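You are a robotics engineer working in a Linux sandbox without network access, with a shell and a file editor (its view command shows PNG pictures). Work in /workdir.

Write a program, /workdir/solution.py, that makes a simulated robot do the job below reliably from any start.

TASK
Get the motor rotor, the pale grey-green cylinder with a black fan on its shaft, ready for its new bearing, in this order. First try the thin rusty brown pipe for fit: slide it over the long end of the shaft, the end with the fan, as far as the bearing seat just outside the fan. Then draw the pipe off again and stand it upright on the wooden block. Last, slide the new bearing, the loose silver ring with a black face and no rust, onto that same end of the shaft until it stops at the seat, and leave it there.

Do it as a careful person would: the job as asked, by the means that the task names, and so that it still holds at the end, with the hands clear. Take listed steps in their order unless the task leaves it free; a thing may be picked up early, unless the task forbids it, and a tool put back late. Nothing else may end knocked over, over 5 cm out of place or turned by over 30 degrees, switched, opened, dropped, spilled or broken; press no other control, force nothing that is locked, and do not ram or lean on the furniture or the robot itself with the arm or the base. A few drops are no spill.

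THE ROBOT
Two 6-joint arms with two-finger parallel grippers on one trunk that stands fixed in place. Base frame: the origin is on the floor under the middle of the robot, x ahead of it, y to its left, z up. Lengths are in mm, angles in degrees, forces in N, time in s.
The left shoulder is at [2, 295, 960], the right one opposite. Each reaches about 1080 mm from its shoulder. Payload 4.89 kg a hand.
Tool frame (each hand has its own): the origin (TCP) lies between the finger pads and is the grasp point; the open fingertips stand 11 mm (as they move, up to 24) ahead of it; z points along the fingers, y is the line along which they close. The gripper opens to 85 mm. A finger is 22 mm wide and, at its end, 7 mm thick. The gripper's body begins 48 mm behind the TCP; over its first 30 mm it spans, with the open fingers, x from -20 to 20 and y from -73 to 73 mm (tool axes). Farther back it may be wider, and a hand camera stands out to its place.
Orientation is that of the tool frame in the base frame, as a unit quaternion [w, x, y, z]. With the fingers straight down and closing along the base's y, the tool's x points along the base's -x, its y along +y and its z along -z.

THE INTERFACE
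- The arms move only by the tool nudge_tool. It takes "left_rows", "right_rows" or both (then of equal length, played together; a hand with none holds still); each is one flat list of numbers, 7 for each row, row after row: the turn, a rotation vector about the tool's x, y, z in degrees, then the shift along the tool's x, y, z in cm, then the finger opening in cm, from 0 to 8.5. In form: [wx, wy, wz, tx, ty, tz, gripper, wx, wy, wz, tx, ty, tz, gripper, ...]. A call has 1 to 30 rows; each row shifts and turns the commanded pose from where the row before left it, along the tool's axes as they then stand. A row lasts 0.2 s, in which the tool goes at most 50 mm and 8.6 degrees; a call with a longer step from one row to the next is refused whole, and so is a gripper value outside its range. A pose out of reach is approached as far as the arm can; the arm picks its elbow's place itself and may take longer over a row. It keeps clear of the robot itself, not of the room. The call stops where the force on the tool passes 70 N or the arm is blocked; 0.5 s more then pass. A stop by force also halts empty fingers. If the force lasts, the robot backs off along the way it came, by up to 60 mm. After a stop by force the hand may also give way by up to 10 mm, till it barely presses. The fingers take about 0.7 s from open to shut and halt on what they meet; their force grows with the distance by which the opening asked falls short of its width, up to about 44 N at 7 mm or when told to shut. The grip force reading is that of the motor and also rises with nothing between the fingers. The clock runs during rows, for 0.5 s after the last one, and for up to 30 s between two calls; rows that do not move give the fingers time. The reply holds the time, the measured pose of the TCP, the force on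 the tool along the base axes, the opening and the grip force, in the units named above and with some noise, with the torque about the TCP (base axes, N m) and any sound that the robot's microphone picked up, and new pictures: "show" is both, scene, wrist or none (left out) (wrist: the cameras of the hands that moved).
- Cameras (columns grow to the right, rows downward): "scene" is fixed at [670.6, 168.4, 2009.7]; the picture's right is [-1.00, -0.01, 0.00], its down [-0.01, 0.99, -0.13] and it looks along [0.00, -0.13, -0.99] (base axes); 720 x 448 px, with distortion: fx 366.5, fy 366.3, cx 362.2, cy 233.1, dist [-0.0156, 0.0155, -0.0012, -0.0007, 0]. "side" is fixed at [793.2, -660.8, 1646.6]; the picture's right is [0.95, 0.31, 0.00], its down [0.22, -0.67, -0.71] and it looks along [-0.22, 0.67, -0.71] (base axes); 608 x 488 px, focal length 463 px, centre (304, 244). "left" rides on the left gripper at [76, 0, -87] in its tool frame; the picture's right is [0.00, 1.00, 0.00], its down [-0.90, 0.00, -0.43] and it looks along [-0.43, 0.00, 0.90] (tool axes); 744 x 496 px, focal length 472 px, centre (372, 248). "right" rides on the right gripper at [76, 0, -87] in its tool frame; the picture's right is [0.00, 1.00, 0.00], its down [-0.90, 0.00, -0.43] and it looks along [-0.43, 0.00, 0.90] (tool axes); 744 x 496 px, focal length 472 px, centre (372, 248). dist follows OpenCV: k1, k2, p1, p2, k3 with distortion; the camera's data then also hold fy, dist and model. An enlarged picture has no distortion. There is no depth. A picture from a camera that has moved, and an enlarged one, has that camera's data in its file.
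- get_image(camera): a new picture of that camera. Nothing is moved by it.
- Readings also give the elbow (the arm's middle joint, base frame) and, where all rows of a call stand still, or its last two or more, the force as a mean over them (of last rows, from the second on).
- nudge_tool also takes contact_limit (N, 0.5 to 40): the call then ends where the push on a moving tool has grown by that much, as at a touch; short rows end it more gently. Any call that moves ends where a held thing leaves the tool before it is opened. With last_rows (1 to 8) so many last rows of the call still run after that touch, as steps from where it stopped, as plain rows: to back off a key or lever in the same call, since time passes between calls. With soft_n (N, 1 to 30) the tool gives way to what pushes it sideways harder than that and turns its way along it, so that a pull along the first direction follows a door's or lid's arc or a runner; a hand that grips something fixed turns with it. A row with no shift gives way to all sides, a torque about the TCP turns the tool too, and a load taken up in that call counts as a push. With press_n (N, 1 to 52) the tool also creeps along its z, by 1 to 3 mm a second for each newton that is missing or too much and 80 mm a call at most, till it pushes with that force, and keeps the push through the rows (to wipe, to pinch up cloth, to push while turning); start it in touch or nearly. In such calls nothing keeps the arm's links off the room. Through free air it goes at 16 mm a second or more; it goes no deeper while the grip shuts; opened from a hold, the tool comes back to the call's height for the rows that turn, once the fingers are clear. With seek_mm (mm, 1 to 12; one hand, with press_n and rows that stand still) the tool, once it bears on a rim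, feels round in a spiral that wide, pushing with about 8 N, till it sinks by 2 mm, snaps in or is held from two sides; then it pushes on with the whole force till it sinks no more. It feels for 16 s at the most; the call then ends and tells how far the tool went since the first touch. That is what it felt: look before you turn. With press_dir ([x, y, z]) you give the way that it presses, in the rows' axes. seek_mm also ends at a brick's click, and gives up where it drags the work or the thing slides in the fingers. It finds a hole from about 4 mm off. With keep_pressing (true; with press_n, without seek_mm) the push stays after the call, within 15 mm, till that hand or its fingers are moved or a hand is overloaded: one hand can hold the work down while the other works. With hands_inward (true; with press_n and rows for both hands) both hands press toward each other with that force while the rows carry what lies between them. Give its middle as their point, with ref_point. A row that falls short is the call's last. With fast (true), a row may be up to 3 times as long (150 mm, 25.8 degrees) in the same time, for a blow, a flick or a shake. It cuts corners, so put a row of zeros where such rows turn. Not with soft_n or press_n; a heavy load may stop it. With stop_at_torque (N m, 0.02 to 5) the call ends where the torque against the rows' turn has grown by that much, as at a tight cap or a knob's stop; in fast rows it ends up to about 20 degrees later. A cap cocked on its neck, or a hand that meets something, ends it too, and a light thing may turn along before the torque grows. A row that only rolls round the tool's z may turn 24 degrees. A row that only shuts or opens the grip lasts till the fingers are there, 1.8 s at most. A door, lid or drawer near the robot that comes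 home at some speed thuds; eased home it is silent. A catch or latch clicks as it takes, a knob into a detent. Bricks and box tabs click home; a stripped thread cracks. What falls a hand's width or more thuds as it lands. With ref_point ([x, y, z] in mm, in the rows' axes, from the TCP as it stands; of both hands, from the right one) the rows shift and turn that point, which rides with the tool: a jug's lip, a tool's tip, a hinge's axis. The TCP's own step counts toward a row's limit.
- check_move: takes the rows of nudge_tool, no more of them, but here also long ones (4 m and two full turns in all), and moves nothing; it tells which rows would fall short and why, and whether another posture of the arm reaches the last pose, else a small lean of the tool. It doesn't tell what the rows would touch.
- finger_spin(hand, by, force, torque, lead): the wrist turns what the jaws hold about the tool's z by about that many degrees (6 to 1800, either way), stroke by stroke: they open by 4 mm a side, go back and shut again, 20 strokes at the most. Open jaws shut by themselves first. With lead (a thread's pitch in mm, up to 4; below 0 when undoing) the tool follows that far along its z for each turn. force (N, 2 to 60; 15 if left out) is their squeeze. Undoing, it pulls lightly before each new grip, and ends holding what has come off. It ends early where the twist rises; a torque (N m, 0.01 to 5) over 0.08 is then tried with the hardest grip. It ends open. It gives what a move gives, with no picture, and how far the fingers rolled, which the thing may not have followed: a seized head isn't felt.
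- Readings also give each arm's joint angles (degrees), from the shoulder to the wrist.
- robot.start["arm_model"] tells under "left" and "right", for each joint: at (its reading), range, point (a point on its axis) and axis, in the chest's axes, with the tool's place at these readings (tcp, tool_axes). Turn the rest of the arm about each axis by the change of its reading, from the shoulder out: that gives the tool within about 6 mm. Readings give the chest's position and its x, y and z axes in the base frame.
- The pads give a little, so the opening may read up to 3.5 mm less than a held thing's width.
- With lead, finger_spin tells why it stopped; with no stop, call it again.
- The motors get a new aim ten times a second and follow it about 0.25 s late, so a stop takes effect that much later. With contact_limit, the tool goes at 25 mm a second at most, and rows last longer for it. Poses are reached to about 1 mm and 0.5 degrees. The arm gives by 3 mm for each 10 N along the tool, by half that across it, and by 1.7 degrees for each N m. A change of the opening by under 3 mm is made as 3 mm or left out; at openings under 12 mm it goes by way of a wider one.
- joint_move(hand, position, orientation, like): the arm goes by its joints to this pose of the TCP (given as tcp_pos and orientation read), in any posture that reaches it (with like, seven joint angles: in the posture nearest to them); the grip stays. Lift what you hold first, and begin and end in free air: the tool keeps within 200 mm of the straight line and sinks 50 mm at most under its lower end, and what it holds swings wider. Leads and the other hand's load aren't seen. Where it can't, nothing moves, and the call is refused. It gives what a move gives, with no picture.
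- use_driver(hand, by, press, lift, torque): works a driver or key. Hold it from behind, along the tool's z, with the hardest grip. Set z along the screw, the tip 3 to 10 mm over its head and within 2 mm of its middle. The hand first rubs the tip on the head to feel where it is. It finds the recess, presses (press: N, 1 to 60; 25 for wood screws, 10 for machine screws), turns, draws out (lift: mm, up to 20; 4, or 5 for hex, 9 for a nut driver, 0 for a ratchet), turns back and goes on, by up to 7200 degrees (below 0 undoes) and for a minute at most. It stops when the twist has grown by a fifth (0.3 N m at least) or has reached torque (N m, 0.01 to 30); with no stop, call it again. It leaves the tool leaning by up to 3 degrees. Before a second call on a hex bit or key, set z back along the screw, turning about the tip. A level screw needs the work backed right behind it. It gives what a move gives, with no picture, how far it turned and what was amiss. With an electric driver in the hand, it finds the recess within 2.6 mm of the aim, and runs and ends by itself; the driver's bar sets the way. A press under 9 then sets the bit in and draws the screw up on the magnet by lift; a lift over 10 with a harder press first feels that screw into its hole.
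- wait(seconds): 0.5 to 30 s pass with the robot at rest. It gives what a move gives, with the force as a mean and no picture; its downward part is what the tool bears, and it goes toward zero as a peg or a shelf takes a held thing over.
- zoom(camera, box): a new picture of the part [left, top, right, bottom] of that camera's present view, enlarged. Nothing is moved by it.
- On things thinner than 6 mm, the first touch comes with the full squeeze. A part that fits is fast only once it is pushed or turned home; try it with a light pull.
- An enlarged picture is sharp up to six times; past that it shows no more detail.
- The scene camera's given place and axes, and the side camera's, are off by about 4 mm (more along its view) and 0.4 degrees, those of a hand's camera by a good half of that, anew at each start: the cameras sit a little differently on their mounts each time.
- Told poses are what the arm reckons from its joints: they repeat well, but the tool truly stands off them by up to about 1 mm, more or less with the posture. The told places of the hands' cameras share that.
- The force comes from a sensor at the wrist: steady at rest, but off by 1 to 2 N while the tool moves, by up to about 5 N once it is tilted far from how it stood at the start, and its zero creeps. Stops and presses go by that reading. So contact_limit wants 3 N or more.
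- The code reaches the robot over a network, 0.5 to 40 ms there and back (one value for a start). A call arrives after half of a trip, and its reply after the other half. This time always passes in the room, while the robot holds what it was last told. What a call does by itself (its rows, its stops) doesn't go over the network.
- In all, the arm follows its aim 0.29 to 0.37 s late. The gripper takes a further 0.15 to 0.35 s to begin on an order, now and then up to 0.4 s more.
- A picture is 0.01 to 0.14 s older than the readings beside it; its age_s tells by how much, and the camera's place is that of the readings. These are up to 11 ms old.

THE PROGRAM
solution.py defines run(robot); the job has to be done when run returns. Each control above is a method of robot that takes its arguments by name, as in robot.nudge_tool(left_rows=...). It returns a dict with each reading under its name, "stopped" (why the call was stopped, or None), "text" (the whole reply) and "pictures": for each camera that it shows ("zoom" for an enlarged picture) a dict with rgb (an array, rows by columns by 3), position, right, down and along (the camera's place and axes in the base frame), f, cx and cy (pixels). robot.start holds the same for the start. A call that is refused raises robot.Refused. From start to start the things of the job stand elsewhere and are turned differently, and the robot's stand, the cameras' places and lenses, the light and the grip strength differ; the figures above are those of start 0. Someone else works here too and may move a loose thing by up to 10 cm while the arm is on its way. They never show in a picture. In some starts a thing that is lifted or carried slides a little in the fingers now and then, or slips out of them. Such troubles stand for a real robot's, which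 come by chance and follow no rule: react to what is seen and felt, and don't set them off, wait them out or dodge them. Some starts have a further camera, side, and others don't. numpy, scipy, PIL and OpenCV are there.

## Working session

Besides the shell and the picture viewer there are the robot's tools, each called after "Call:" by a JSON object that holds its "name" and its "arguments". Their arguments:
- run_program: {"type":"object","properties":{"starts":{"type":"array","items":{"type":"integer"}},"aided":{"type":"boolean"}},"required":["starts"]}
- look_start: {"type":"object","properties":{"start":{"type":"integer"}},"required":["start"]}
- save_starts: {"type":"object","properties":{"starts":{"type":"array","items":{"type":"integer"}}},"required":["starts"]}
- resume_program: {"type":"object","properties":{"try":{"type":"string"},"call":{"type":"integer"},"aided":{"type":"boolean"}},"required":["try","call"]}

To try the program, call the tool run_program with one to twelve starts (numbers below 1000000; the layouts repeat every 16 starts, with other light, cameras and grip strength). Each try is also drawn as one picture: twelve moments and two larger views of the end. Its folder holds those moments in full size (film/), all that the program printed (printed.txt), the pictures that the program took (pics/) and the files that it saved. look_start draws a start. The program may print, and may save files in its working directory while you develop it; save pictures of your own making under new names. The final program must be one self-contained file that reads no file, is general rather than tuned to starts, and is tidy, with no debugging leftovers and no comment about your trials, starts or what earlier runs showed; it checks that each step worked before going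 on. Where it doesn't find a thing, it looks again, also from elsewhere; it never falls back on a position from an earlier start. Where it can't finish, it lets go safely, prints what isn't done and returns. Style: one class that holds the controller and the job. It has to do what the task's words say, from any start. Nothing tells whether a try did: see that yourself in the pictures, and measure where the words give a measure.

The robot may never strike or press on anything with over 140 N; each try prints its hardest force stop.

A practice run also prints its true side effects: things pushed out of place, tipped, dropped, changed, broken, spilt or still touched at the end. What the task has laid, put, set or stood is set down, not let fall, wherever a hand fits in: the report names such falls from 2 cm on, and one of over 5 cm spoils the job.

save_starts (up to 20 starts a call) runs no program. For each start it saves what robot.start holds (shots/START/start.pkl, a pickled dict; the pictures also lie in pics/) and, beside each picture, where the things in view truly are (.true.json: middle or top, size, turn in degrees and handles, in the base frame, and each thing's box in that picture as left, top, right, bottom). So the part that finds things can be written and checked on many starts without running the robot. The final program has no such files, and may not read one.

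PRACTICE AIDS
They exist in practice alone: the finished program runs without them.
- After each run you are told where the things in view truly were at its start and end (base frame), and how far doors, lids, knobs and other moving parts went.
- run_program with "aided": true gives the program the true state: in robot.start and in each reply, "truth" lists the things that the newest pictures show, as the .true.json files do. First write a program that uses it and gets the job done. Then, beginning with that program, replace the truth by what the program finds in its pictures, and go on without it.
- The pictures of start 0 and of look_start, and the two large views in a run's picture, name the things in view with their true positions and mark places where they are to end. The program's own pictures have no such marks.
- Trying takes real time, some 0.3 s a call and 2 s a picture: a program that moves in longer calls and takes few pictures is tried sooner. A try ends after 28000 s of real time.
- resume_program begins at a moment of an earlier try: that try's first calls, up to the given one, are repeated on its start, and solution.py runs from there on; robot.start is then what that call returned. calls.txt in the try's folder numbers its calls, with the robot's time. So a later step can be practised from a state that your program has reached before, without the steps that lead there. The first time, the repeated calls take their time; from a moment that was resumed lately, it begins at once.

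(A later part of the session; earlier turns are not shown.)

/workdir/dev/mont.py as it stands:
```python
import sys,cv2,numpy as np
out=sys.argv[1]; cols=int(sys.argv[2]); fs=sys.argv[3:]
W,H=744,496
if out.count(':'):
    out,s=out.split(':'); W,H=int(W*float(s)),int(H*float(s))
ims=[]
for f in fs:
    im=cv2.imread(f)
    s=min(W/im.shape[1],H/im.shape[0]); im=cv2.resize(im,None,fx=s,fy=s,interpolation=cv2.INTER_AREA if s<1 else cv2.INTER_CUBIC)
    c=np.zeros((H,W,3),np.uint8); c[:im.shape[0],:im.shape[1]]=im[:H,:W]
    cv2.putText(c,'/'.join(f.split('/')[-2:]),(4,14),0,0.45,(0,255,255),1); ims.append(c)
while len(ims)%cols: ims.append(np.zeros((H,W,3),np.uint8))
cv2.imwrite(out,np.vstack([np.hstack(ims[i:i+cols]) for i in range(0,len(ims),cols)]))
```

```bash
cd /workdir; cat dev/vis.py; cat dev/dbg.py
```

```text
from types import SimpleNamespace

import cv2
import numpy as np
from scipy.spatial.transform import Rotation

UP = np.array([0.0, 0.0, 1.0])

ROTOR = SimpleNamespace(
    body=[(-233, -211, 5.5), (-211, -196, 11.0), (-196, -77, 34.0), (-77, -44, 16.0), (-44, -33, 55.0),
          (-33, -12, 10.9), (-12, 0, 8.5), (0, 4.5, 8.7), (4.5, 30, 7.4), (30, 33.5, 4.5), (33.5, 47.3, 5.0)],
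    sides=[(-190, -90, 34.0, 34.0, -1), (-30, -13.5, 10.9, 10.9, 0), (-11, -0.5, 8.5, 8.5, 0), (1, 4, 8.7, 8.7, 0),
           (5.5, 29.5, 7.5, 7.2, 0), (35, 46, 5.2, 5.2, 0)],
    rims=[(-196, 34.0, -1), (-34, 55.0, 0), (-12, 8.5, 0), (0, 8.5, 0), (4.5, 7.5, 0), (47.3, 4.8, 0)])
PIPE = SimpleNamespace(
    body=[(0, 131, 12.0), (131, 135, 13.7)],
    sides=[(1, 126, 12.0, 12.0, 0)],
    rims=[(0, 12.0, 0), (135, 13.7, 0), (135, 8.7, 1)])
BEARING = SimpleNamespace(
    body=[(0, 12, 19.9)],
    sides=[(1, 11, 20.0, 20.0, 0)],
    rims=[(11.5, 20.0, 0), (12, 17.0, 1), (12, 11.7, -1), (12, 8.9, 1)])


def unit(v):
    return np.asarray(v, float) / np.linalg.norm(v)


def pose_of(origin, axes=np.eye(3)):
    pose = np.eye(4)
    pose[:3, :3], pose[:3, 3] = axes, origin
    return pose


def step_of(shift=(0, 0, 0), turn=(0, 0, 0)):
    return pose_of(shift, Rotation.from_rotvec(turn, degrees=True).as_matrix())


def frame_of(origin, z, y):
    z = unit(z)
    x = unit(np.cross(y, z))
    return pose_of(origin, np.column_stack([x, np.cross(z, x), z]))


def carry(pose, points):
    return np.asarray(points, float) @ pose[:3, :3].T + pose[:3, 3]


def view_of(picture, mount=np.eye(4)):
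    axes = Rotation.from_matrix(np.column_stack([picture[k] for k in ('right', 'down', 'along')])).as_matrix()
    dist = picture.get('dist')
    return SimpleNamespace(
        pose=pose_of(picture['position'], axes) @ mount, rgb=np.asarray(picture['rgb'], np.float32),
        focal=np.array([picture['f'], picture.get('fy') or picture['f']]),
        centre=np.array([picture['cx'], picture['cy']]) - 0.5,
        dist=np.zeros(5) if dist is None else np.asarray(dist, float),
        hidden=np.zeros(picture['rgb'].shape[:2], np.uint8))


def project(view, points):
    local = carry(np.linalg.inv(view.pose), points)
    x, y = np.moveaxis(np.clip(local[..., :2] / np.maximum(local[..., 2:], 1.0), -2.5, 2.5), -1, 0)
    k1, k2, p1, p2, k3 = view.dist
    r2 = np.minimum(x * x + y * y, 2.0)
    gain = 1 + r2 * (k1 + r2 * (k2 + r2 * k3))
    bent = np.stack([x * gain + 2 * p1 * x * y + p2 * (r2 + 2 * x * x),
                     y * gain + 2 * p2 * x * y + p1 * (r2 + 2 * y * y)], -1)
    return bent * view.focal + view.centre


def sample(image, pixels):
    return cv2.remap(image, np.ascontiguousarray(pixels, np.float32), None, cv2.INTER_LINEAR)


def visible(view, pixels, margin=4):
    rows, columns = view.hidden.shape
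    u, v = np.moveaxis(np.round(pixels).astype(int), -1, 0)
    inside = (u >= margin) & (u < columns - margin) & (v >= margin) & (v < rows - margin)
    return inside & (view.hidden[np.clip(v, 0, rows - 1), np.clip(u, 0, columns - 1)] == 0)


def outline(shape, eye):
    """Rows of point, tangent, outward direction, sign, id."""
    rows = []
    k = 0
    for start, end, outward, sign in getattr(shape, 'lines', ()):
        for t in np.linspace(0, 1, 20):
            rows.append([*(np.add(start, t * np.subtract(end, start))), *unit(np.subtract(end, start)), *outward, sign, k])
        k += 1
    bearing, distance = np.arctan2(eye[1], eye[0]), np.hypot(eye[0], eye[1])
    for z0, z1, r0, r1, sign in getattr(shape, 'sides', ()):
        if distance > 1.2 * max(r0, r1):
            for t in np.linspace(0, 1, int(3 * np.sqrt(z1 - z0))):
                r = r0 + t * (r1 - r0)
                for side in (-1, 1):
                    angle = bearing + side * np.arccos(r / distance)
                    c, s = np.cos(angle), np.sin(angle)
                    rows.append([r * c, r * s, z0 + t * (z1 - z0), 0, 0, 1, c, s, 0, sign, k])
        k += 1
    for z, r, sign in getattr(shape, 'rims', ()):
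        for angle in np.linspace(0, 2 * np.pi, int(11 * np.sqrt(r)), endpoint=False):
            c, s = np.cos(angle), np.sin(angle)
            rows.append([r * c, r * s, z, -s, c, 0, c, s, 0, sign, k])
        k += 1
    rows = np.array(rows)
    rays = eye - rows[:, :3]
    rays /= np.linalg.norm(rays, axis=1, keepdims=True)
    path = rows[:, None, :3] + rays[:, None] * np.geomspace(1.0, 250.0, 60)[:, None]
    radius, height = np.hypot(path[..., 0], path[..., 1]), path[..., 2]
    clear = np.ones(len(rows), bool)
    for z0, z1, r in getattr(shape, 'body', ()):
        clear &= ~((height > z0) & (height < z1) & (radius < r - 0.35)).any(1)
    return rows[clear]


def edge_points(shape, pose, view):
    rows = outline(shape, carry(np.linalg.inv(pose), view.pose[:3, 3]))
    pixels = project(view, carry(pose, rows[:, :3]))
    keep = visible(view, pixels)
    rows, pixels = rows[keep], pixels[keep]
    tangent, outward = (project(view, carry(pose, rows[:, :3] + 0.1 * rows[:, k:k + 3])) - pixels for k in (3, 6))
    normal = tangent[:, ::-1] * [1, -1] / (np.linalg.norm(tangent, axis=1, keepdims=True) + 1e-9)
    normal *= np.where((normal * outward).sum(1, keepdims=True) < 0, -1, 1)
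    slope = np.stack([project(view, carry(pose @ step_of(d[:3], d[3:]), rows[:, :3])) - pixels
                      for d in 0.01 * np.eye(6)], -1) / 0.01
    return SimpleNamespace(pixels=pixels, normal=normal, slope=slope, sign=rows[:, 9], id=rows[:, 10].astype(int), local=rows[:, :3],
                           scale=view.focal[0] / np.linalg.norm(carry(pose, rows[:, :3]) - view.pose[:3, 3], axis=1))


def edge_field(view, blur):
    image = cv2.GaussianBlur(np.log(view.rgb + 20), (0, 0), blur)
    gx, gy = (cv2.Sobel(image, cv2.CV_32F, *order) * (blur / 8) for order in ((1, 0), (0, 1)))
    power = (gx * gx + gy * gy).mean(2) + 0.06 ** 2
    return np.dstack([(gx * gx - gy * gy).mean(2) / power, 2 * (gx * gy).mean(2) / power,
                      gx.mean(2) / np.sqrt(power), gy.mean(2) / np.sqrt(power)])


def search(shape, pose, views, spread):
    random = np.random.default_rng(0)
    mean, cover = np.zeros(6), np.diag(spread ** 2)
    for _ in range(8):
        trials = random.multivariate_normal(np.zeros(6), cover, 1500)
        score, count = np.zeros(len(trials)), 0
        for view in views:
            e = edge_points(shape, pose @ step_of(mean[:3], mean[3:]), view)
            if len(e.pixels) < 5:
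                continue
            pixels = e.pixels + np.einsum('nij,tj->tni', e.slope, trials, optimize=True)
            blur = np.clip(0.22 * np.median(pixels.std(0)), 1.0, 6.0)
            nx, ny = e.normal.T
            free = e.sign == 0
            weights = np.column_stack([free * (nx * nx - ny * ny), free * 2 * nx * ny, e.sign * nx, e.sign * ny])
            score += sample(edge_field(view, blur), pixels).reshape(len(trials), -1) @ weights.ravel()
            count += len(nx)
        score -= 0.003 * count * (((mean + trials) / (spread + 1e-9)) ** 2).sum(1)
        best = trials[np.argsort(-score)[:30]]
        mean, cover = mean + best[:5].mean(0), np.cov(best.T) + 0.05 * cover
    return pose @ step_of(mean[:3], mean[3:])


def edge_offsets(view, e, reach):
    across = np.arange(-12, 12.5, 0.5)
    profile = np.mean([sample(view.rgb, e.pixels[:, None] + across[:, None] * e.normal[:, None]
                              + along * e.normal[:, None, ::-1] * [1, -1]) for along in range(-2, 3)], 0)
    profile = cv2.GaussianBlur(profile, (9, 1), 1.5)
    rise = np.gradient(profile, 0.5, axis=1)
    strength = np.where(e.sign[:, None] == 0, np.sqrt((rise ** 2).mean(2)), e.sign[:, None] * rise.mean(2))
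    contrast = np.maximum(strength, 0) / (profile.mean(2) + 20)
    contrast = contrast / (contrast + 0.04)
    peaks = (strength >= np.roll(strength, 1, 1)) & (strength > np.roll(strength, -1, 1))
    merit = peaks * contrast * np.exp(-0.5 * (across / reach[:, None]) ** 2)
    at, index = merit[:, 1:-1].argmax(1) + 1, np.arange(len(merit))
    before, top, after = (strength[index, at + k] for k in (-1, 0, 1))
    offset = across[at] + 0.25 * (after - before) / np.maximum(2 * top - before - after, 1e-6)
    return np.clip(offset, -12, 12), contrast[index, at] * peaks[index, at]


def fit(shape, pose, views, spread, coarse=True, log=None):
    spread = np.asarray(spread, float)
    first = pose
    if coarse:
        pose = search(shape, pose, views, spread)
    support = [0.0]
    for width in (3.0, 2.2, 1.6, 1.2, 1.0, 1.0):
        moved = np.linalg.inv(first) @ pose
        moved = np.r_[moved[:3, 3], Rotation.from_matrix(moved[:3, :3]).as_rotvec(degrees=True)]
        stiffness = 1 / (spread + 1e-3) ** 2
        normal, pull, support = np.diag(stiffness), -stiffness * moved, []
        if log is not None: log.clear()
        for view in views:
            e = edge_points(shape, pose, view)
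            if len(e.pixels) < 5:
                support.append(0.0)
                continue
            noise = np.hypot(0.5, 0.12 * e.scale)
            offset, contrast = edge_offsets(view, e, 1.5 * width * noise)
            weight = 0.2 * contrast ** 2 / noise ** 2 / (1 + (offset / (width * noise)) ** 2) ** 2
            slope = np.einsum('ni,nij->nj', e.normal, e.slope)
            normal += slope.T @ (weight[:, None] * slope)
            pull += slope.T @ (weight * offset)
            support.append(np.mean((contrast > 0.3) & (np.abs(offset) < 1.5 * noise)))
            if log is not None: log.append((view, e, offset, contrast, weight))
        step = np.linalg.solve(normal, pull)
        pose = pose @ step_of(step[:3], step[3:])
    return pose, np.array(support)


CAMERA = pose_of([75.7, 0.0, -86.4], np.array([[0, -0.9026, -0.4305], [1, 0, 0], [0, -0.4305, 0.9026]]))
FINGERS = SimpleNamespace(lines=[line for s in (-1, 1) for line in (
    ((-10.4, 42.45 * s, -12), (-10.4, 42.45 * s, 5), (-1, 0, 0), 1),
    ((-6, 42.45 * s, 11.2), (6, 42.45 * s, 11.2), (0, 0, 1), 1),
    ((10.5, 49.7 * s, -24), (10.5, 49.7 * s, 6), (0, s, 0), 0),
    ((10.5, 44.5 * s, -25.2), (10.5, 48.7 * s, -25.2), (0, 0, -1), 0),
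    ((9.5, 44 * s, 10.5), (9.5, 48.7 * s, 10.5), (1, 0, 1), 1))])


def calibrate(picture):
    view = view_of(picture)
    told = view.pose @ np.linalg.inv(CAMERA)
    seen, support = fit(FINGERS, told, [view], [3, 3, 4, 0.01, 0.01, 0.15])
    return np.linalg.inv(CAMERA) @ np.linalg.inv(seen) @ view.pose, support


def hide(view, points, margin=3):
    hull = cv2.convexHull(np.clip(project(view, points), -5000, 5000).astype(np.int32))
    cv2.fillConvexPoly(view.hidden, hull, 1)
    cv2.polylines(view.hidden, [hull], True, 1, 2 * margin)


def corners(xs, ys, zs):
    return np.array([[x, y, z] for x in xs for y in ys for z in zs], float)


def fingertip(width):
    return -32.0 + np.sqrt(57.0 ** 2 - (width / 2 - 5.0) ** 2)


def hide_fingers(view, tool, width):
    tip, half = fingertip(width), width / 2
    for s in (-1, 1):
        hide(view, carry(tool, corners((-11, 11), (s * half, s * (half + 8)), (tip - 45, tip))))
        hide(view, carry(tool, np.vstack([corners((-8, 8), (s * (half + 12),), (tip - 8,)), corners((-14, 14), (s * (half + 3), s * (half + 20)), (tip - 40,))])))
        hide(view, carry(tool, corners((-14, 18), (s * (half - 1), s * (half + 45)), (tip - 75, tip - 33))))


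def grip_pose(tilt, origin):
    c, s = np.cos(np.radians(tilt)), np.sin(np.radians(tilt))
    return pose_of(origin, np.array([[0, -1, 0], [-c, 0, -s], [s, 0, -c]]))


PATTERNS = {
    'rotor': SimpleNamespace(height=50, cell=4.0, turns=range(0, 360, 8), window=(-215, 55, 68), patches=[
        (-184, -72, 34, (0.75, -0.05, 0.0)), (-58, -28, 54, (-1.2, 0.0, -0.1)), (-15, 35, 8, (0.3, 0.0, 0.0))]),
    'pipe': SimpleNamespace(height=12, cell=2.5, turns=range(0, 180, 5), window=(-85, 85, 28), patches=[
        (-67.5, 67.5, 12, (-0.3, 0.15, 0.1))]),
    'block': SimpleNamespace(height=38, cell=4.0, turns=range(0, 180, 8), window=(-68, 68, 63), patches=[
        (-50, 50, 45, (0.7, 0.2, 0.3))]),
    'bearing': SimpleNamespace(height=12, cell=1.25, turns=(0,), window=(0, 0, 26), patches=[
        (0, 0, 20, (0.5, 0.0, 0.0)), (0, 0, 16.6, (-0.5, 0.0, 0.0)), (0, 0, 11.6, (0.6, 0.0, 0.0)), (0, 0, 8.5, (-0.4, 0.0, 0.0))])}


def plan_view(view, area, height, cell):
    xs, ys = np.arange(area[0], area[1], cell), np.arange(area[2], area[3], cell)
    points = np.stack(np.broadcast_arrays(xs[:, None], ys, height), -1)
    pixels = project(view, points)
    span = cell * view.focal[0] / np.linalg.norm(points.mean((0, 1)) - view.pose[:3, 3])
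    image = np.log(sample(cv2.GaussianBlur(view.rgb, (0, 0), max(0.4 * span, 0.3)), pixels) + 12)
    red, green, blue = np.moveaxis(image, -1, 0)
    return points, np.dstack([image.mean(2), red - green, green - blue]), visible(view, pixels, 1), span


def bench_height(views):
    scores = {}
    for height in range(600, 1100, 5):
        maps = [plan_view(view, (450, 1100, -500, 500), height, 4.0) for view in views]
        both = cv2.erode((maps[0][2] & maps[1][2]).astype(np.uint8), np.ones((9, 9))) > 0
        a, b = (np.tanh(10 * (cv2.GaussianBlur(m[1], (0, 0), 1) - cv2.GaussianBlur(m[1], (0, 0), 4)))[both] for m in maps)
        scores[height] = (a * b).sum() / np.sqrt(((a * a).sum() + 30) * ((b * b).sum() + 30))
    best = max(scores, key=scores.get)
    return float(best), scores[best]


def candidates(kind, view, area, bench, count=3):
    pattern = PATTERNS[kind]
    points, image, known, span = plan_view(view, area, bench + pattern.height, pattern.cell)
    gain = np.float32([1, 3, 3])
    image = (image - np.median(image[known], axis=0) if known.any() else image) * gain * known[..., None]
    energy = (image ** 2).sum(2)
    size = int(np.hypot(np.abs(pattern.window[:2]).max(), pattern.window[2]) / pattern.cell) + 1
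    gx, gy = np.mgrid[-size:size + 1, -size:size + 1] * pattern.cell
    best, heading = np.full(known.shape, -1.0), np.zeros(known.shape)
    for turn in np.radians(pattern.turns):
        u, v = gx * np.cos(turn) + gy * np.sin(turn), gy * np.cos(turn) - gx * np.sin(turn)
        def inside(u0, u1, half):
            return np.hypot(u, v) < half if u0 == u1 else (u > u0) & (u < u1) & (np.abs(v) < half)
        window = inside(*pattern.window).astype(np.float32)
        window /= window.sum()
        model = np.zeros((*u.shape, 3), np.float32)
        for *patch, colour in pattern.patches:
            model[inside(*patch)] = colour * gain
        model = cv2.GaussianBlur(model, (0, 0), max(0.5, 0.7 / span))
        model -= (model * window[..., None]).sum((0, 1))
        def smooth(a, kernel): return cv2.filter2D(a, -1, kernel, borderType=cv2.BORDER_CONSTANT)
        common = sum(smooth(image[..., k], model[..., k] * window) for k in range(3))
        varied = smooth(energy, window) - (smooth(image, window) ** 2).sum(2)
        expected = ((model ** 2).sum(2) * window).sum()
        score = common / np.sqrt((varied + 0.15 * expected) * expected) * known
        heading[score > best] = turn
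        best = np.maximum(best, score)
    found = []
    for _ in range(count):
        at = np.unravel_index(best.argmax(), best.shape)
        found.append((best[at], points[at], np.array([np.cos(heading[at]), np.sin(heading[at]), 0.0])))
        best[np.linalg.norm(points - points[at], axis=-1) < 60] = -1
    return found
import pickle, json, glob, os, cv2, numpy as np
from scipy.spatial.transform import Rotation
np.set_printoptions(precision=2, suppress=True, linewidth=170)
def load(f): return pickle.load(open(f,'rb'))
def loadpic(f):
    p=json.load(open(f[:-4]+'.json')); p['rgb']=cv2.imread(f)[:,:,::-1]; return p
def tool_of(st,h='right'):
    q=st[h+'_orientation']; T=np.eye(4); T[:3,:3]=Rotation.from_quat([*q[1:],q[0]]).as_matrix(); T[:3,3]=st[h+'_tcp_pos']; return T
def vec(T): return np.r_[T[:3,3],Rotation.from_matrix(T[:3,:3]).as_rotvec(degrees=True)]
def overlay(item,k=1,crop=True,size=(744,496),gain=1.0):
    view,e,off,con,w=item
    im=np.clip(view.rgb[:,:,::-1]*gain,0,255).astype(np.uint8); im[view.hidden>0]//=2
    lo=np.array([0,0]); hi=np.array(im.shape[1::-1])
    if crop:
        lo=np.maximum(e.pixels.min(0)-15,0).astype(int); hi=np.minimum(e.pixels.max(0)+15,hi).astype(int)
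    im=im[lo[1]:hi[1],lo[0]:hi[0]]; k=min(size[0]/im.shape[1],size[1]/im.shape[0])
    im=cv2.resize(im,None,fx=k,fy=k,interpolation=cv2.INTER_CUBIC)
    noise=np.hypot(0.5,0.12*e.scale)
    for p,o,c,n in zip(e.pixels,off,con,noise):
        q=((p+0.5-lo)*k-0.5)*16
        cv2.circle(im,tuple(q.astype(int)),20,(0,255,0) if c>0.3 and abs(o)<1.5*n else (0,0,255),-1,cv2.LINE_AA,4)
    c=np.zeros((size[1],size[0],3),np.uint8); c[:im.shape[0],:im.shape[1]]=im[:size[1],:size[0]]; return c
def grid(ims,cols,f='/tmp/m.png'):
    ims=list(ims)
    while len(ims)%cols: ims.append(np.zeros_like(ims[0]))
    cv2.imwrite(f,np.vstack([np.hstack(ims[i:i+cols]) for i in range(0,len(ims),cols)]))
def byid(log):
    out={}
    for view,e,off,con,w in log:
        for i in np.unique(e.id):
            m=(e.id==i)&(con>0.3)
            out.setdefault(int(i),[]).append('%5.2f(%2d/%2d)'%(np.median((off/e.scale)[m]) if m.any() else np.nan,m.sum(),(e.id==i).sum()))
    for i in sorted(out): print('   ',i,' '.join(out[i]))
```

View /workdir/start0/pics/000_scene.png

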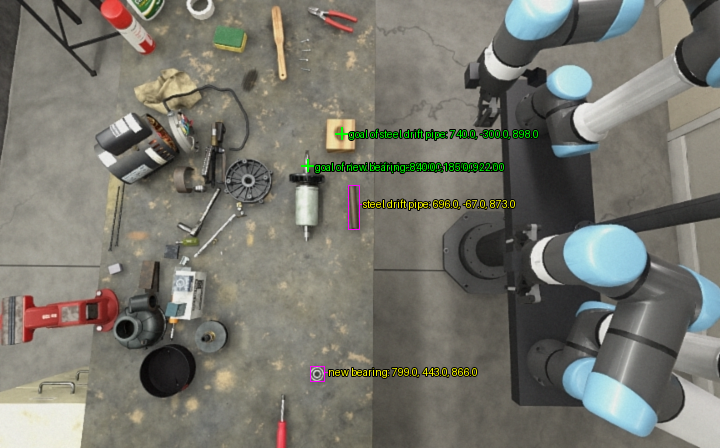

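View /workdir/start0/pics/000_side.png

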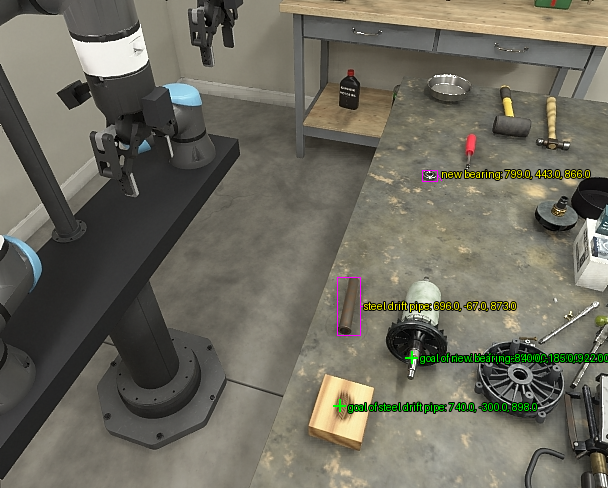

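```bash
cd /workdir; ls runs/*; cat runs/003_start0/printed.txt | cut -c1-220 | head -90; cat shots/0/pics/000_scene.true.json | head -c 3500
```

```text
runs/002_start0:
a_side.pkl
a_side.png
a_top.pkl
a_top.png
a_top_zoom.pkl
a_top_zoom.png
b_obl.pkl
b_obl.png
b_obl_zoom.pkl
b_obl_zoom.png
b_side.pkl
b_side.png
b_side_zoom.pkl
b_side_zoom.png
c_bearing.pkl
c_bearing.png
c_bearing_zoom.pkl
c_bearing_zoom.png
calls.txt
film
film.png
pics
printed.txt
solution.py

runs/003_start0:
calls.txt
film
film.png
p0.pkl
p0.png
p1.pkl
p1.png
p10.pkl
p10.png
p2.pkl
p2.png
p2s.pkl
p2s.png
p3.pkl
p3.png
p4.pkl
p4.png
p5.pkl
p5.png
p6.pkl
p6.png
p6s.pkl
p6s.png
p7.pkl
p7.png
p8.pkl
p8.png
p9.pkl
p9.png
pics
printed.txt
q0.pkl
q0.png
r0.pkl
r0.png
r1.pkl
r1.png
r10.pkl
r10.png
r2.pkl
r2.png
r2s.pkl
r2s.png
r3.pkl
r3.png
r4.pkl
r4.png
r5.pkl
r5.png
r6.pkl
r6.png
r7.pkl
r7.png
r7s.pkl
r7s.png
r7z.pkl
r7z.png
r8.pkl
r8.png
r9.pkl
r9.png
solution.py

runs/004_start0:
calls.txt
film
film.png
printed.txt
solution.py

runs/005_start0:
calls.txt
film
film.png
pics
printed.txt
solution.py
z0.pkl
z0.png
z1.pkl
z1.png
z2.pkl
z2.png
z3.pkl
z3.png
z4.pkl
z4.png
z5.pkl
z5.png
swing right [  8.  29.  82. 112.  60. -87.]
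move right [696.7 -75.  989.5] err [-0.3  -0.03  0.3 ] [0.   0.14 0.05] F [0.4, -0.3, -0.3] q [7.9, 28.7, 0.0, 81.7, 112.0, 60.1, -86.7] None
move right [696.7 -75.  929.5] err [ 0.4   0.67 -0.6 ] [-0.01 -0.53 -0.12] F [0.8, 0.1, -0.4] q [7.8, 32.2, 0.0, 86.0, 119.9, 59.6, -86.8] None
move right [696.7 -75.  889.5] err [-0.1  -0.33  0.2 ] [ 0.04  0.06 -0.13] F [0.7, -0.4, 0.1] q [7.9, 34.7, 0.0, 88.1, 124.6, 60.1, -86.7] None
jaw right 0 24.1 44.0
move right [696.6 -75.3 999.6] err [0.  0.  0.5] [0. 0. 0.] F [0.6, 0.3, -2.7] q [7.9, 28.2, 0.0, 80.8, 110.7, 60.2, -86.7] None
clock: 16.2
left_tcp_pos: [365.9, 130.8, 1286.2]
left_orientation: [0.001, 0.0, 1.0, 0.0]
left_force: [0.1, 0.2, 0.2]
left_mean force: [0.43, -0.06, 0.15]
left_torque: [-0.03, 0.01, 0.01]
left_width: 85.2
left_grip_force: 0.1
left_joint angles: [24.8, -8.7, 0.0, 76.5, 67.9, 90.0, 24.8]
left_elbow: [-1.3, 440.8, 1380.2]
right_tcp_pos: [696.7, -75.3, 999.9]
right_orientation: [-0.175, 0.712, -0.653, -0.19]
right_force: [0.7, 0.0, -2.7]
right_mean force: [0.7, 0.19, -2.66]
right_torque: [0.03, 0.04, 0.06]
right_width: 24.1
right_grip_force: 43.9
right_joint angles: [7.9, 28.2, 0.0, 80.9, 110.8, 60.1, -86.7]
right_elbow: [258.0, -386.0, 1335.2]
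chest position: [-0.1, 0.0, 960.0]
chest axes: [[1.0, 0.0, 0.0], [0.0, 1.0, 0.0], [0.0, 0.0, 1.0]]
move right [ 839.9 -331.  1033.5] err [0.1  0.22 0.5 ] [ 0.07 -0.02 -0.09] F [0.1, 0.3, -2.6] q [-9.6, 40.7, 0.0, 51.6, 88.7, 69.7, -100.4] None
move right [ 889.9 -331.  1003.5] err [-0.1   0.52 -0.1 ] [-0.11  0.16 -0.14] F [-0.2, -0.2, -2.2] q [-8.9, 50.4, 0.0, 38.8, 85.9, 69.9, -99.7] None
move right [ 839.9 -331.   963.5] err [-0.2  -0.38 -0.2 ] [0.06 0.08 0.32] F [0.0, 0.4, -1.9] q [-9.6, 41.9, 0.0, 59.8, 98.3, 69.8, -99.9] None
move right [ 839.9 -316.2  961. ] err [0.8  0.22 0.25] [-0.03  0.08 -0.16] F [-0.2, 0.0, -1.9] q [-8.5, 42.4, 0.0, 59.5, 98.6, 69.7, -99.3] None
   TRUE {'name': 'steel drift pipe', 'centre': [841.0, -311.0, 943.0], 'yaw': -47.0, 'tilt': 80, 'foot_top_z': [916.0, 971.0]}
   TRUE {'name': 'front bearing seat', 'top': [840.0, -185.0, 922.0], 'yaw': -90.0}
   TRUE {'name': 'motor rotor', 'centre': [840.0, -95.0, 907.0], 'yaw': -90.0, 'tilt': 81, 'foot_top_z': [830.0, 984.0]}
move right [ 839.9 -296.5  957.8] err [-0.1  -0.21 -0.58] [-0.03  0.08 -0.16] F [0.6, 0.5, -2.5] q [-7.1, 42.5, 0.0, 60.0, 99.8, 69.6, -97.8] None
move right [ 839.9 -281.7  955.3] err [-0.2  -0.01 -0.33] [ 0.04 -0.42  0.24] F [0.2, -0.1, -2.7] q [-6.1, 42.6, 0.0, 60.4, 100.7, 69.1, -96.2] None
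move right [ 839.9 -266.9  952.9] err [-0.1  -0.2   0.42] [-0.2   0.06 -0.21] F [0.2, -0.7, -2.2] q [-4.9, 43.0, 0.0, 59.9, 101.0, 69.6, -95.4] None
move right [ 839.9 -257.   951.2] err [ 0.1  -0.77  0.75] [0.06 0.24 0.32] F [0.3, -2.8, -1.9] q [-4.2, 43.1, 0.0, 60.0, 101.6, 69.6, -94.2] None
move right [ 839.9 -249.1  949.9] err [ 0.2  -8.56  1.86] [-0.05 -0.    0.17] F [0.2, -1.7, -1.5] q [-4.2, 43.1, 0.0, 60.0, 101.6, 69.5, -94.2] stopped in row 3 (right hand): the force on the tool changed by as much as w
clock: 28.4
left_tcp_pos: [365.9, 130.8, 1286.2]
left_orientation: [0.001, 0.0, 1.0, 0.0]
left_force: [0.5, 0.4, -0.6]
left_torque: [-0.05, 0.06, 0.0]
left_width: 85.2
left_grip_force: 0.0
left_joint angles: [24.8, -8.7, 0.0, 76.5, 67.9, 90.0, 24.8]
left_elbow: [-2.1, 440.8, 1379.9]
right_tcp_pos: [840.1, -257.7, 951.8]
right_orientation: [0.126, -0.695, 0.697, 0.127]
right_force: [0.2, -1.7, -1.5]
right_torque: [0.05, 0.05, 0.07]
right_width: 24.1
right_grip_force: 43.9
right_joint angles: [-4.2, 43.1, 0.0, 60.0, 101.6, 69.5, -94.2]
right_elbow: [350.1, -434.1, 1270.0]
right joints allow a turn about the tool's z of: [270.0, -80.0]
chest position: [-0.1, 0.0, 960.0]
chest axes: [[1.0, 0.0001, 0.0], [-0.0001, 1.0, 0.0001], [0.0, -0.0001, 1.0]]
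stopped in row 3 (right hand): the force on the tool changed by as much as was asked; the commanded pose now lies on the row's line, as far along as the tool got
   TRUE {'name': 'steel drift pipe', 'centre': [841.0, -253.0, 934.0], 'yaw': -48.0, 'tilt': 80, 'foot_top_z': [906.0, 962.0]}
   TRUE {'name': 'front bearing seat', 'top': [840.0, -185.0, 922.0], 'yaw': -90.0}
   TRUE {'name': 'motor rotor', 'centre': [840.0, -94.0, 907.0], 'yaw': -90.0, 'tilt': 81, 'foot_top_z': [830.0, 984.0]}
move right [ 839.9 -326.1  962.7] err [-0.    0.39  0.52] [ 0.21  0.16 -0.2 ] F [0.0, 0.5, -3.0] q [-9.2, 41.9, 0.0, 60.0, 98.8, 69.7, -99.9] None
   TRUE {'name': 'steel drift pipe', 'centre': [840.0, -321.0, 945.0], 'yaw': -47.0, 'tilt': 80, 'foot_top_z': [917.0, 973.0]}
   TRUE {'name': 'front bearing seat', 'top': [840.0, -185.0, 922.0], 'yaw': -90.0}
   TRUE {'name': 'motor rotor', 'centre': [840.0, -94.0, 907.0], 'yaw': -90.0, 'tilt': 81, 'foot_top_z': [830.0, 984.0]}
move right [ 839.9 -345.8 1045.9] err [-0.1  -0.58 -0.85] [-0.16  0.08  0.03] F [0.6, 0.1, -2.5] q [-10.7, 40.7, 0.0, 49.8, 86.4, 69.9, -101.4] None
swing right [  15.   27.  104.  172.  139. -139.]
move right [ 717.8 -288.  1023.8] err [0.05 0.48 0.56] [ 0.38  0.43 -0.02] F [-1.2, -0.3, -2.0] q [15.5, 27.3, 0.0, 104.0, 172.6, 138.9, -139.1] None
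move right [ 717.8 -288.   981.8] err [-0.65 -0.02  0.46] [-0.22 -0.03 -0.05] F [-1.1, 0.0, -1.5] q [15.6, 31.3, 0.0, 105.3, 176.6, 139.1, -138.3] None
move right [ 717.8 -288.   968.8] err [ 0.15 -0.32  5.26] [-0.27 -0.05  0.04] F [-1.0, 0.2, 1.0] q [15.5, 32.1, 0.0, 105.4, 177.8, 139.1, -138.4] stopped in row 7 (right hand): the force on the tool changed by as much as
   TRUE {'name': 'steel drift pipe', 'centre': [730.0, -300.0, 966.0], 'yaw': -36.0, 'tilt': 1, 'foot_top_z': [898.0, 1033.0]}
   TRUE {'name': 'hardwood block', 'top': [740.0, -300.0, 898.0], 'yaw': -90.0}
   TRUE {'name': 'hardwood block', 'centre': [740.0, -300.0, 879.0], 'yaw': -90.0, 'tilt': 0, 'foot_top_z': [860.0, 898.0]}
jaw right 30 30.4 0.0
jaw right 60 60.5 0.0
move right [ 675.2 -245.7 1009.6] err [ 0.33 -0.08 -0.79] [-0.02  0.05  0.04] F [-1.0, 0.0, -0.4] q [20.9, 25.7, 0.0, 107.6, 168.2, 142.0, -131.2] None
   TRUE {'name': 'steel drift pipe', 'centre': [731.0, -301.0, 965.0], 'yaw': -36.0, 'tilt': 0, 'foot_top_z': [898.0, 1033.0]}
   TRUE {'name': 'hardwood block', 'top': [740.0, -300.0, 898.0], 'yaw': -90.0}
   TRUE {'name': 'hardwood block', 'centre': [740.0, -300.0, 879.0], 'yaw': -90.0, 'tilt': 0, 'foot_top_z': [860.0, 898.0]}
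move right [ 675.2 -245.7 1089.6] err [0.43 1.02 0.61] [-0.18 -0.08  0.02] F [-1.3, 0.2, 0.1] q [21.0, 18.8, 0.0, 102.9, 156.4, 142.0, -131.0] None
swing right [14. 13. 81. 95. 90. 14.]
move right [ 600. -150. 1100.] err [-0.3 -0.3 -0.8] [0.23 0.11 0.11] F [0.3, 0.3, -0.2] q [13.8, 13.3, 0.0, 81.4, 94.6, 90.2, 14.0] None
swing left [-12.  36.  69. 105.  90. -12.]
move left [799. 443. 960.] err [-0.7 -0.3 -0.1] [ 0.   -0.11  0.  ] F [0.2, -0.6, -0.5] q [-12.2, 35.7, 0.0, 69.6, 105.4, 90.0, -12.2] None
move left [799. 443. 890.] err [0.  0.  0.6] [0. 0. 0.] F [0.6, 0.0, -0.3] q [-12.2, 39.1, 0.0, 74.6, 113.7, 90.0, -12.2] None
move left [799. 443. 872.] err [-0.3  0.3  7. ] [0. 0. 0.] F [-0.1, -0.2, 1.4] q [-12.2, 39.7, 0.0, 75.3, 115.1, 90.0, -12.2] stopped in row 8 (left hand): the force on the tool changed by as much as was asked; the comma
touch [798.7 443.3 879. ]
move left [799.  443.  885.5] err [-0.1  0.3  0.2] [ 0.   -0.11  0.  ] F [0.3, -0.1, -0.4] q [-12.2, 39.3, 0.0, 74.9, 114.4, 90.0, -12.2] None
{"time_s": 0.0, "things": [{"name": "steel drift pipe", "centre": [696.0, -67.0, 873.0], "size": [28.0, 28.0, 135.0], "yaw": 0.0, "tilt": 89, "foot_top_z": [856.0, 890.0], "box": [348, 185, 359, 229]}, {"name": "front bearing seat", "top": [840.0, -185.0, 922.0], "size": [42.0, 42.0], "yaw": -90.0}, {"name": "hardwood block", "top": [740.0, -300.0, 898.0], "size": [90.0, 80.0], "yaw": -90.0}, {"name": "new bearing", "centre": [799.0, 443.0, 866.0], "size": [40.0, 40.0, 12.0], "yaw": -59.0, "tilt": 0, "foot_top_z": [860.0, 872.0], "box": [310, 366, 324, 381]}]}
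```

```bash
cd /workdir; sed -n '118,220p' runs/003_start0/solution.py; python3 dev/mont.py /tmp/m.png:0.6 3 runs/003_start0/p1.png runs/003_start0/p2.png runs/003_start0/p4.png runs/003_start0/p6.png runs/003_start0/p8.png runs/003_start0/p9.png runs/003_start0/r2.png runs/003_start0/r6.png runs/003_start0/r7.png
```

```text
def run(robot):
    b = Base(robot)
    h = 'right'
    t = np.radians(9.4); a = np.array([0, np.cos(t), -np.sin(t)]); seat = np.array([840, -185, 922.])
    f = np.array([-np.sin(np.radians(5)), np.cos(np.radians(5)), 0]); c = np.array([696, -67, 872.5])
    R = grasp(f, 60, UP); p = c + UP * 17 - f * 8
    b.grip[h] = 60
    swing(b, h, p + UP * 100, R); b.snap(h, 'p0')
    b.move(h, p + UP * 40, R); b.snap(h, 'p1')
    b.move(h, p, R, contact_limit=6); b.snap(h, 'p2'); sidezoom(b, 'p2s', p + [0, -40, 60], 110)
    b.jaw(h, 0); p, R = b.pose(h)
    ch, fh = R.T @ (c - p), R.T @ f
    b.move(h, p + UP * 110, R); b.snap(h, 'p3'); print(robot.wait(seconds=1)['text'])
    R = grasp(a, 60, UP)
    def at(s): return seat - a * (s + 67.5) - R @ ch
    b.move(h, at(75) + UP * 70, R); b.snap(h, 'p4')
    b.move(h, at(75) + UP * 40 + [50, 0, 0], R); b.snap(h, 'p5')
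    b.move(h, at(75), R);  b.move(h, at(60), R); b.snap(h, 'p6'); truth(b, 'pipe', 'seat', 'rotor'); sidezoom(b, 'p6s', seat, 110)
    for s in (40, 25, 10, 0, -8, -14, -20):
        b.move(h, at(s), R, step=4, contact_limit=5)
        if b.state['stopped']: break
    print(b.state['text']); b.snap(h, 'p7'); truth(b, 'pipe', 'seat', 'rotor')
    b.move(h, at(70), R, step=6, contact_limit=8); truth(b, 'pipe', 'seat', 'rotor')
    b.move(h, at(90) + UP * 80, R)
    R = grasp(-UP, 60, [-1, 1, 0]); p = np.array([730, -300, 898 + 67.5]) - R @ ch
    swing(b, h, p + UP * 50, R); b.snap(h, 'p8')
    b.move(h, p + UP * 8, R)
    b.move(h, p - UP * 5, R, step=2, contact_limit=4); truth(b, 'pipe', 'block'); b.snap(h, 'p9')
    b.jaw(h, 30); b.jaw(h, 60)
    p, R = b.pose(h); b.move(h, p - R[:, 2] * 70, R); b.snap(h, 'p10'); truth(b, 'pipe', 'block')
    b.move(h, p - R[:, 2] * 70 + UP * 80, R)
    swing(b, h, np.array([600, -150, 1100.]), frame(-UP, [-1, 0, 0]))
    h = 'left'; R = frame(-UP, [-1, 0, 0]); b.grip[h] = 60
    c = np.array([799, 443, 860.])
    swing(b, h, c + UP * 100, R); b.move(h, c + UP * 30, R); b.move(h, c + UP * 12, R, step=2, contact_limit=4)
    p, R = b.pose(h); print('touch', p); b.move(h, c + UP * 25.5, R); b.jaw(h, 0); b.snap(h, 'q0')
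    b.move(h, c + UP * 60, R); c = np.array([760, 120, 860.]); b.move(h, c + UP * 60, R); b.move(h, c + UP * 30, R)
    b.move(h, c + UP * 20, R, step=1, contact_limit=4); b.jaw(h, 60); b.move(h, c + UP * 150, R); b.move(h, [600, 400, 1100], R); truth(b, 'bearing')
    h = 'right'; R = grasp(-UP, 38, [-.5, -1, 0]); corner = np.array([-11, 0, 23.]); p = c + UP * 1.5 - R @ corner
    swing(b, h, p + UP * 100, R); b.snap(h, 'r0'); b.move(h, p + UP * 20, R); b.move(h, p - UP * 12, R, step=1, contact_limit=4)
    print('touch', b.pose(h)[0] - p); b.move(h, p + UP * 5, R); b.move(h, p, R); b.snap(h, 'r1'); b.jaw(h, 0); b.snap(h, 'r2'); sidezoom(b, 'r2s', p + [0, -40, 60], 80)
    p, R = b.pose(h); ch = R.T @ (c + UP * 6 - p)
    b.move(h, p + UP * 180, R); b.snap(h, 'r3'); truth(b, 'bearing')
    R = grasp(a, 38, UP)
    def at(s): return seat - a * (s + 6) - R @ ch
    swing(b, h, at(70) + UP * 150 + [20, 0, 0], R); b.snap(h, 'r4')
    b.move(h, at(70) + UP * 70, R); b.snap(h, 'r5')
    b.move(h, at(70) + UP * 40 + [50, 0, 0], R); b.snap(h, 'r6')
    b.move(h, at(70), R); b.move(h, at(56), R); b.snap(h, 'r7'); b.snap(h, 'r7z', [252, 300, 492, 460]); truth(b, 'bearing', 'seat', 'rotor'); sidezoom(b, 'r7s', seat + [0, -100, 50], 130)
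    for s in (40, 25, 10, 0, -8, -14):
        b.move(h, at(s), R, step=3, contact_limit=5)
        if b.state['stopped']: break
    print(b.state['text']); b.snap(h, 'r8'); truth(b, 'bearing', 'seat', 'rotor')
    b.jaw(h, 55); p, R = b.pose(h); b.move(h, p - R[:, 2] * 80, R); b.snap(h, 'r9'); truth(b, 'bearing', 'seat', 'rotor')
    b.move(h, p - R[:, 2] * 80 + UP * 100, R); robot.wait(seconds=5); b.snap(h, 'r10')
```

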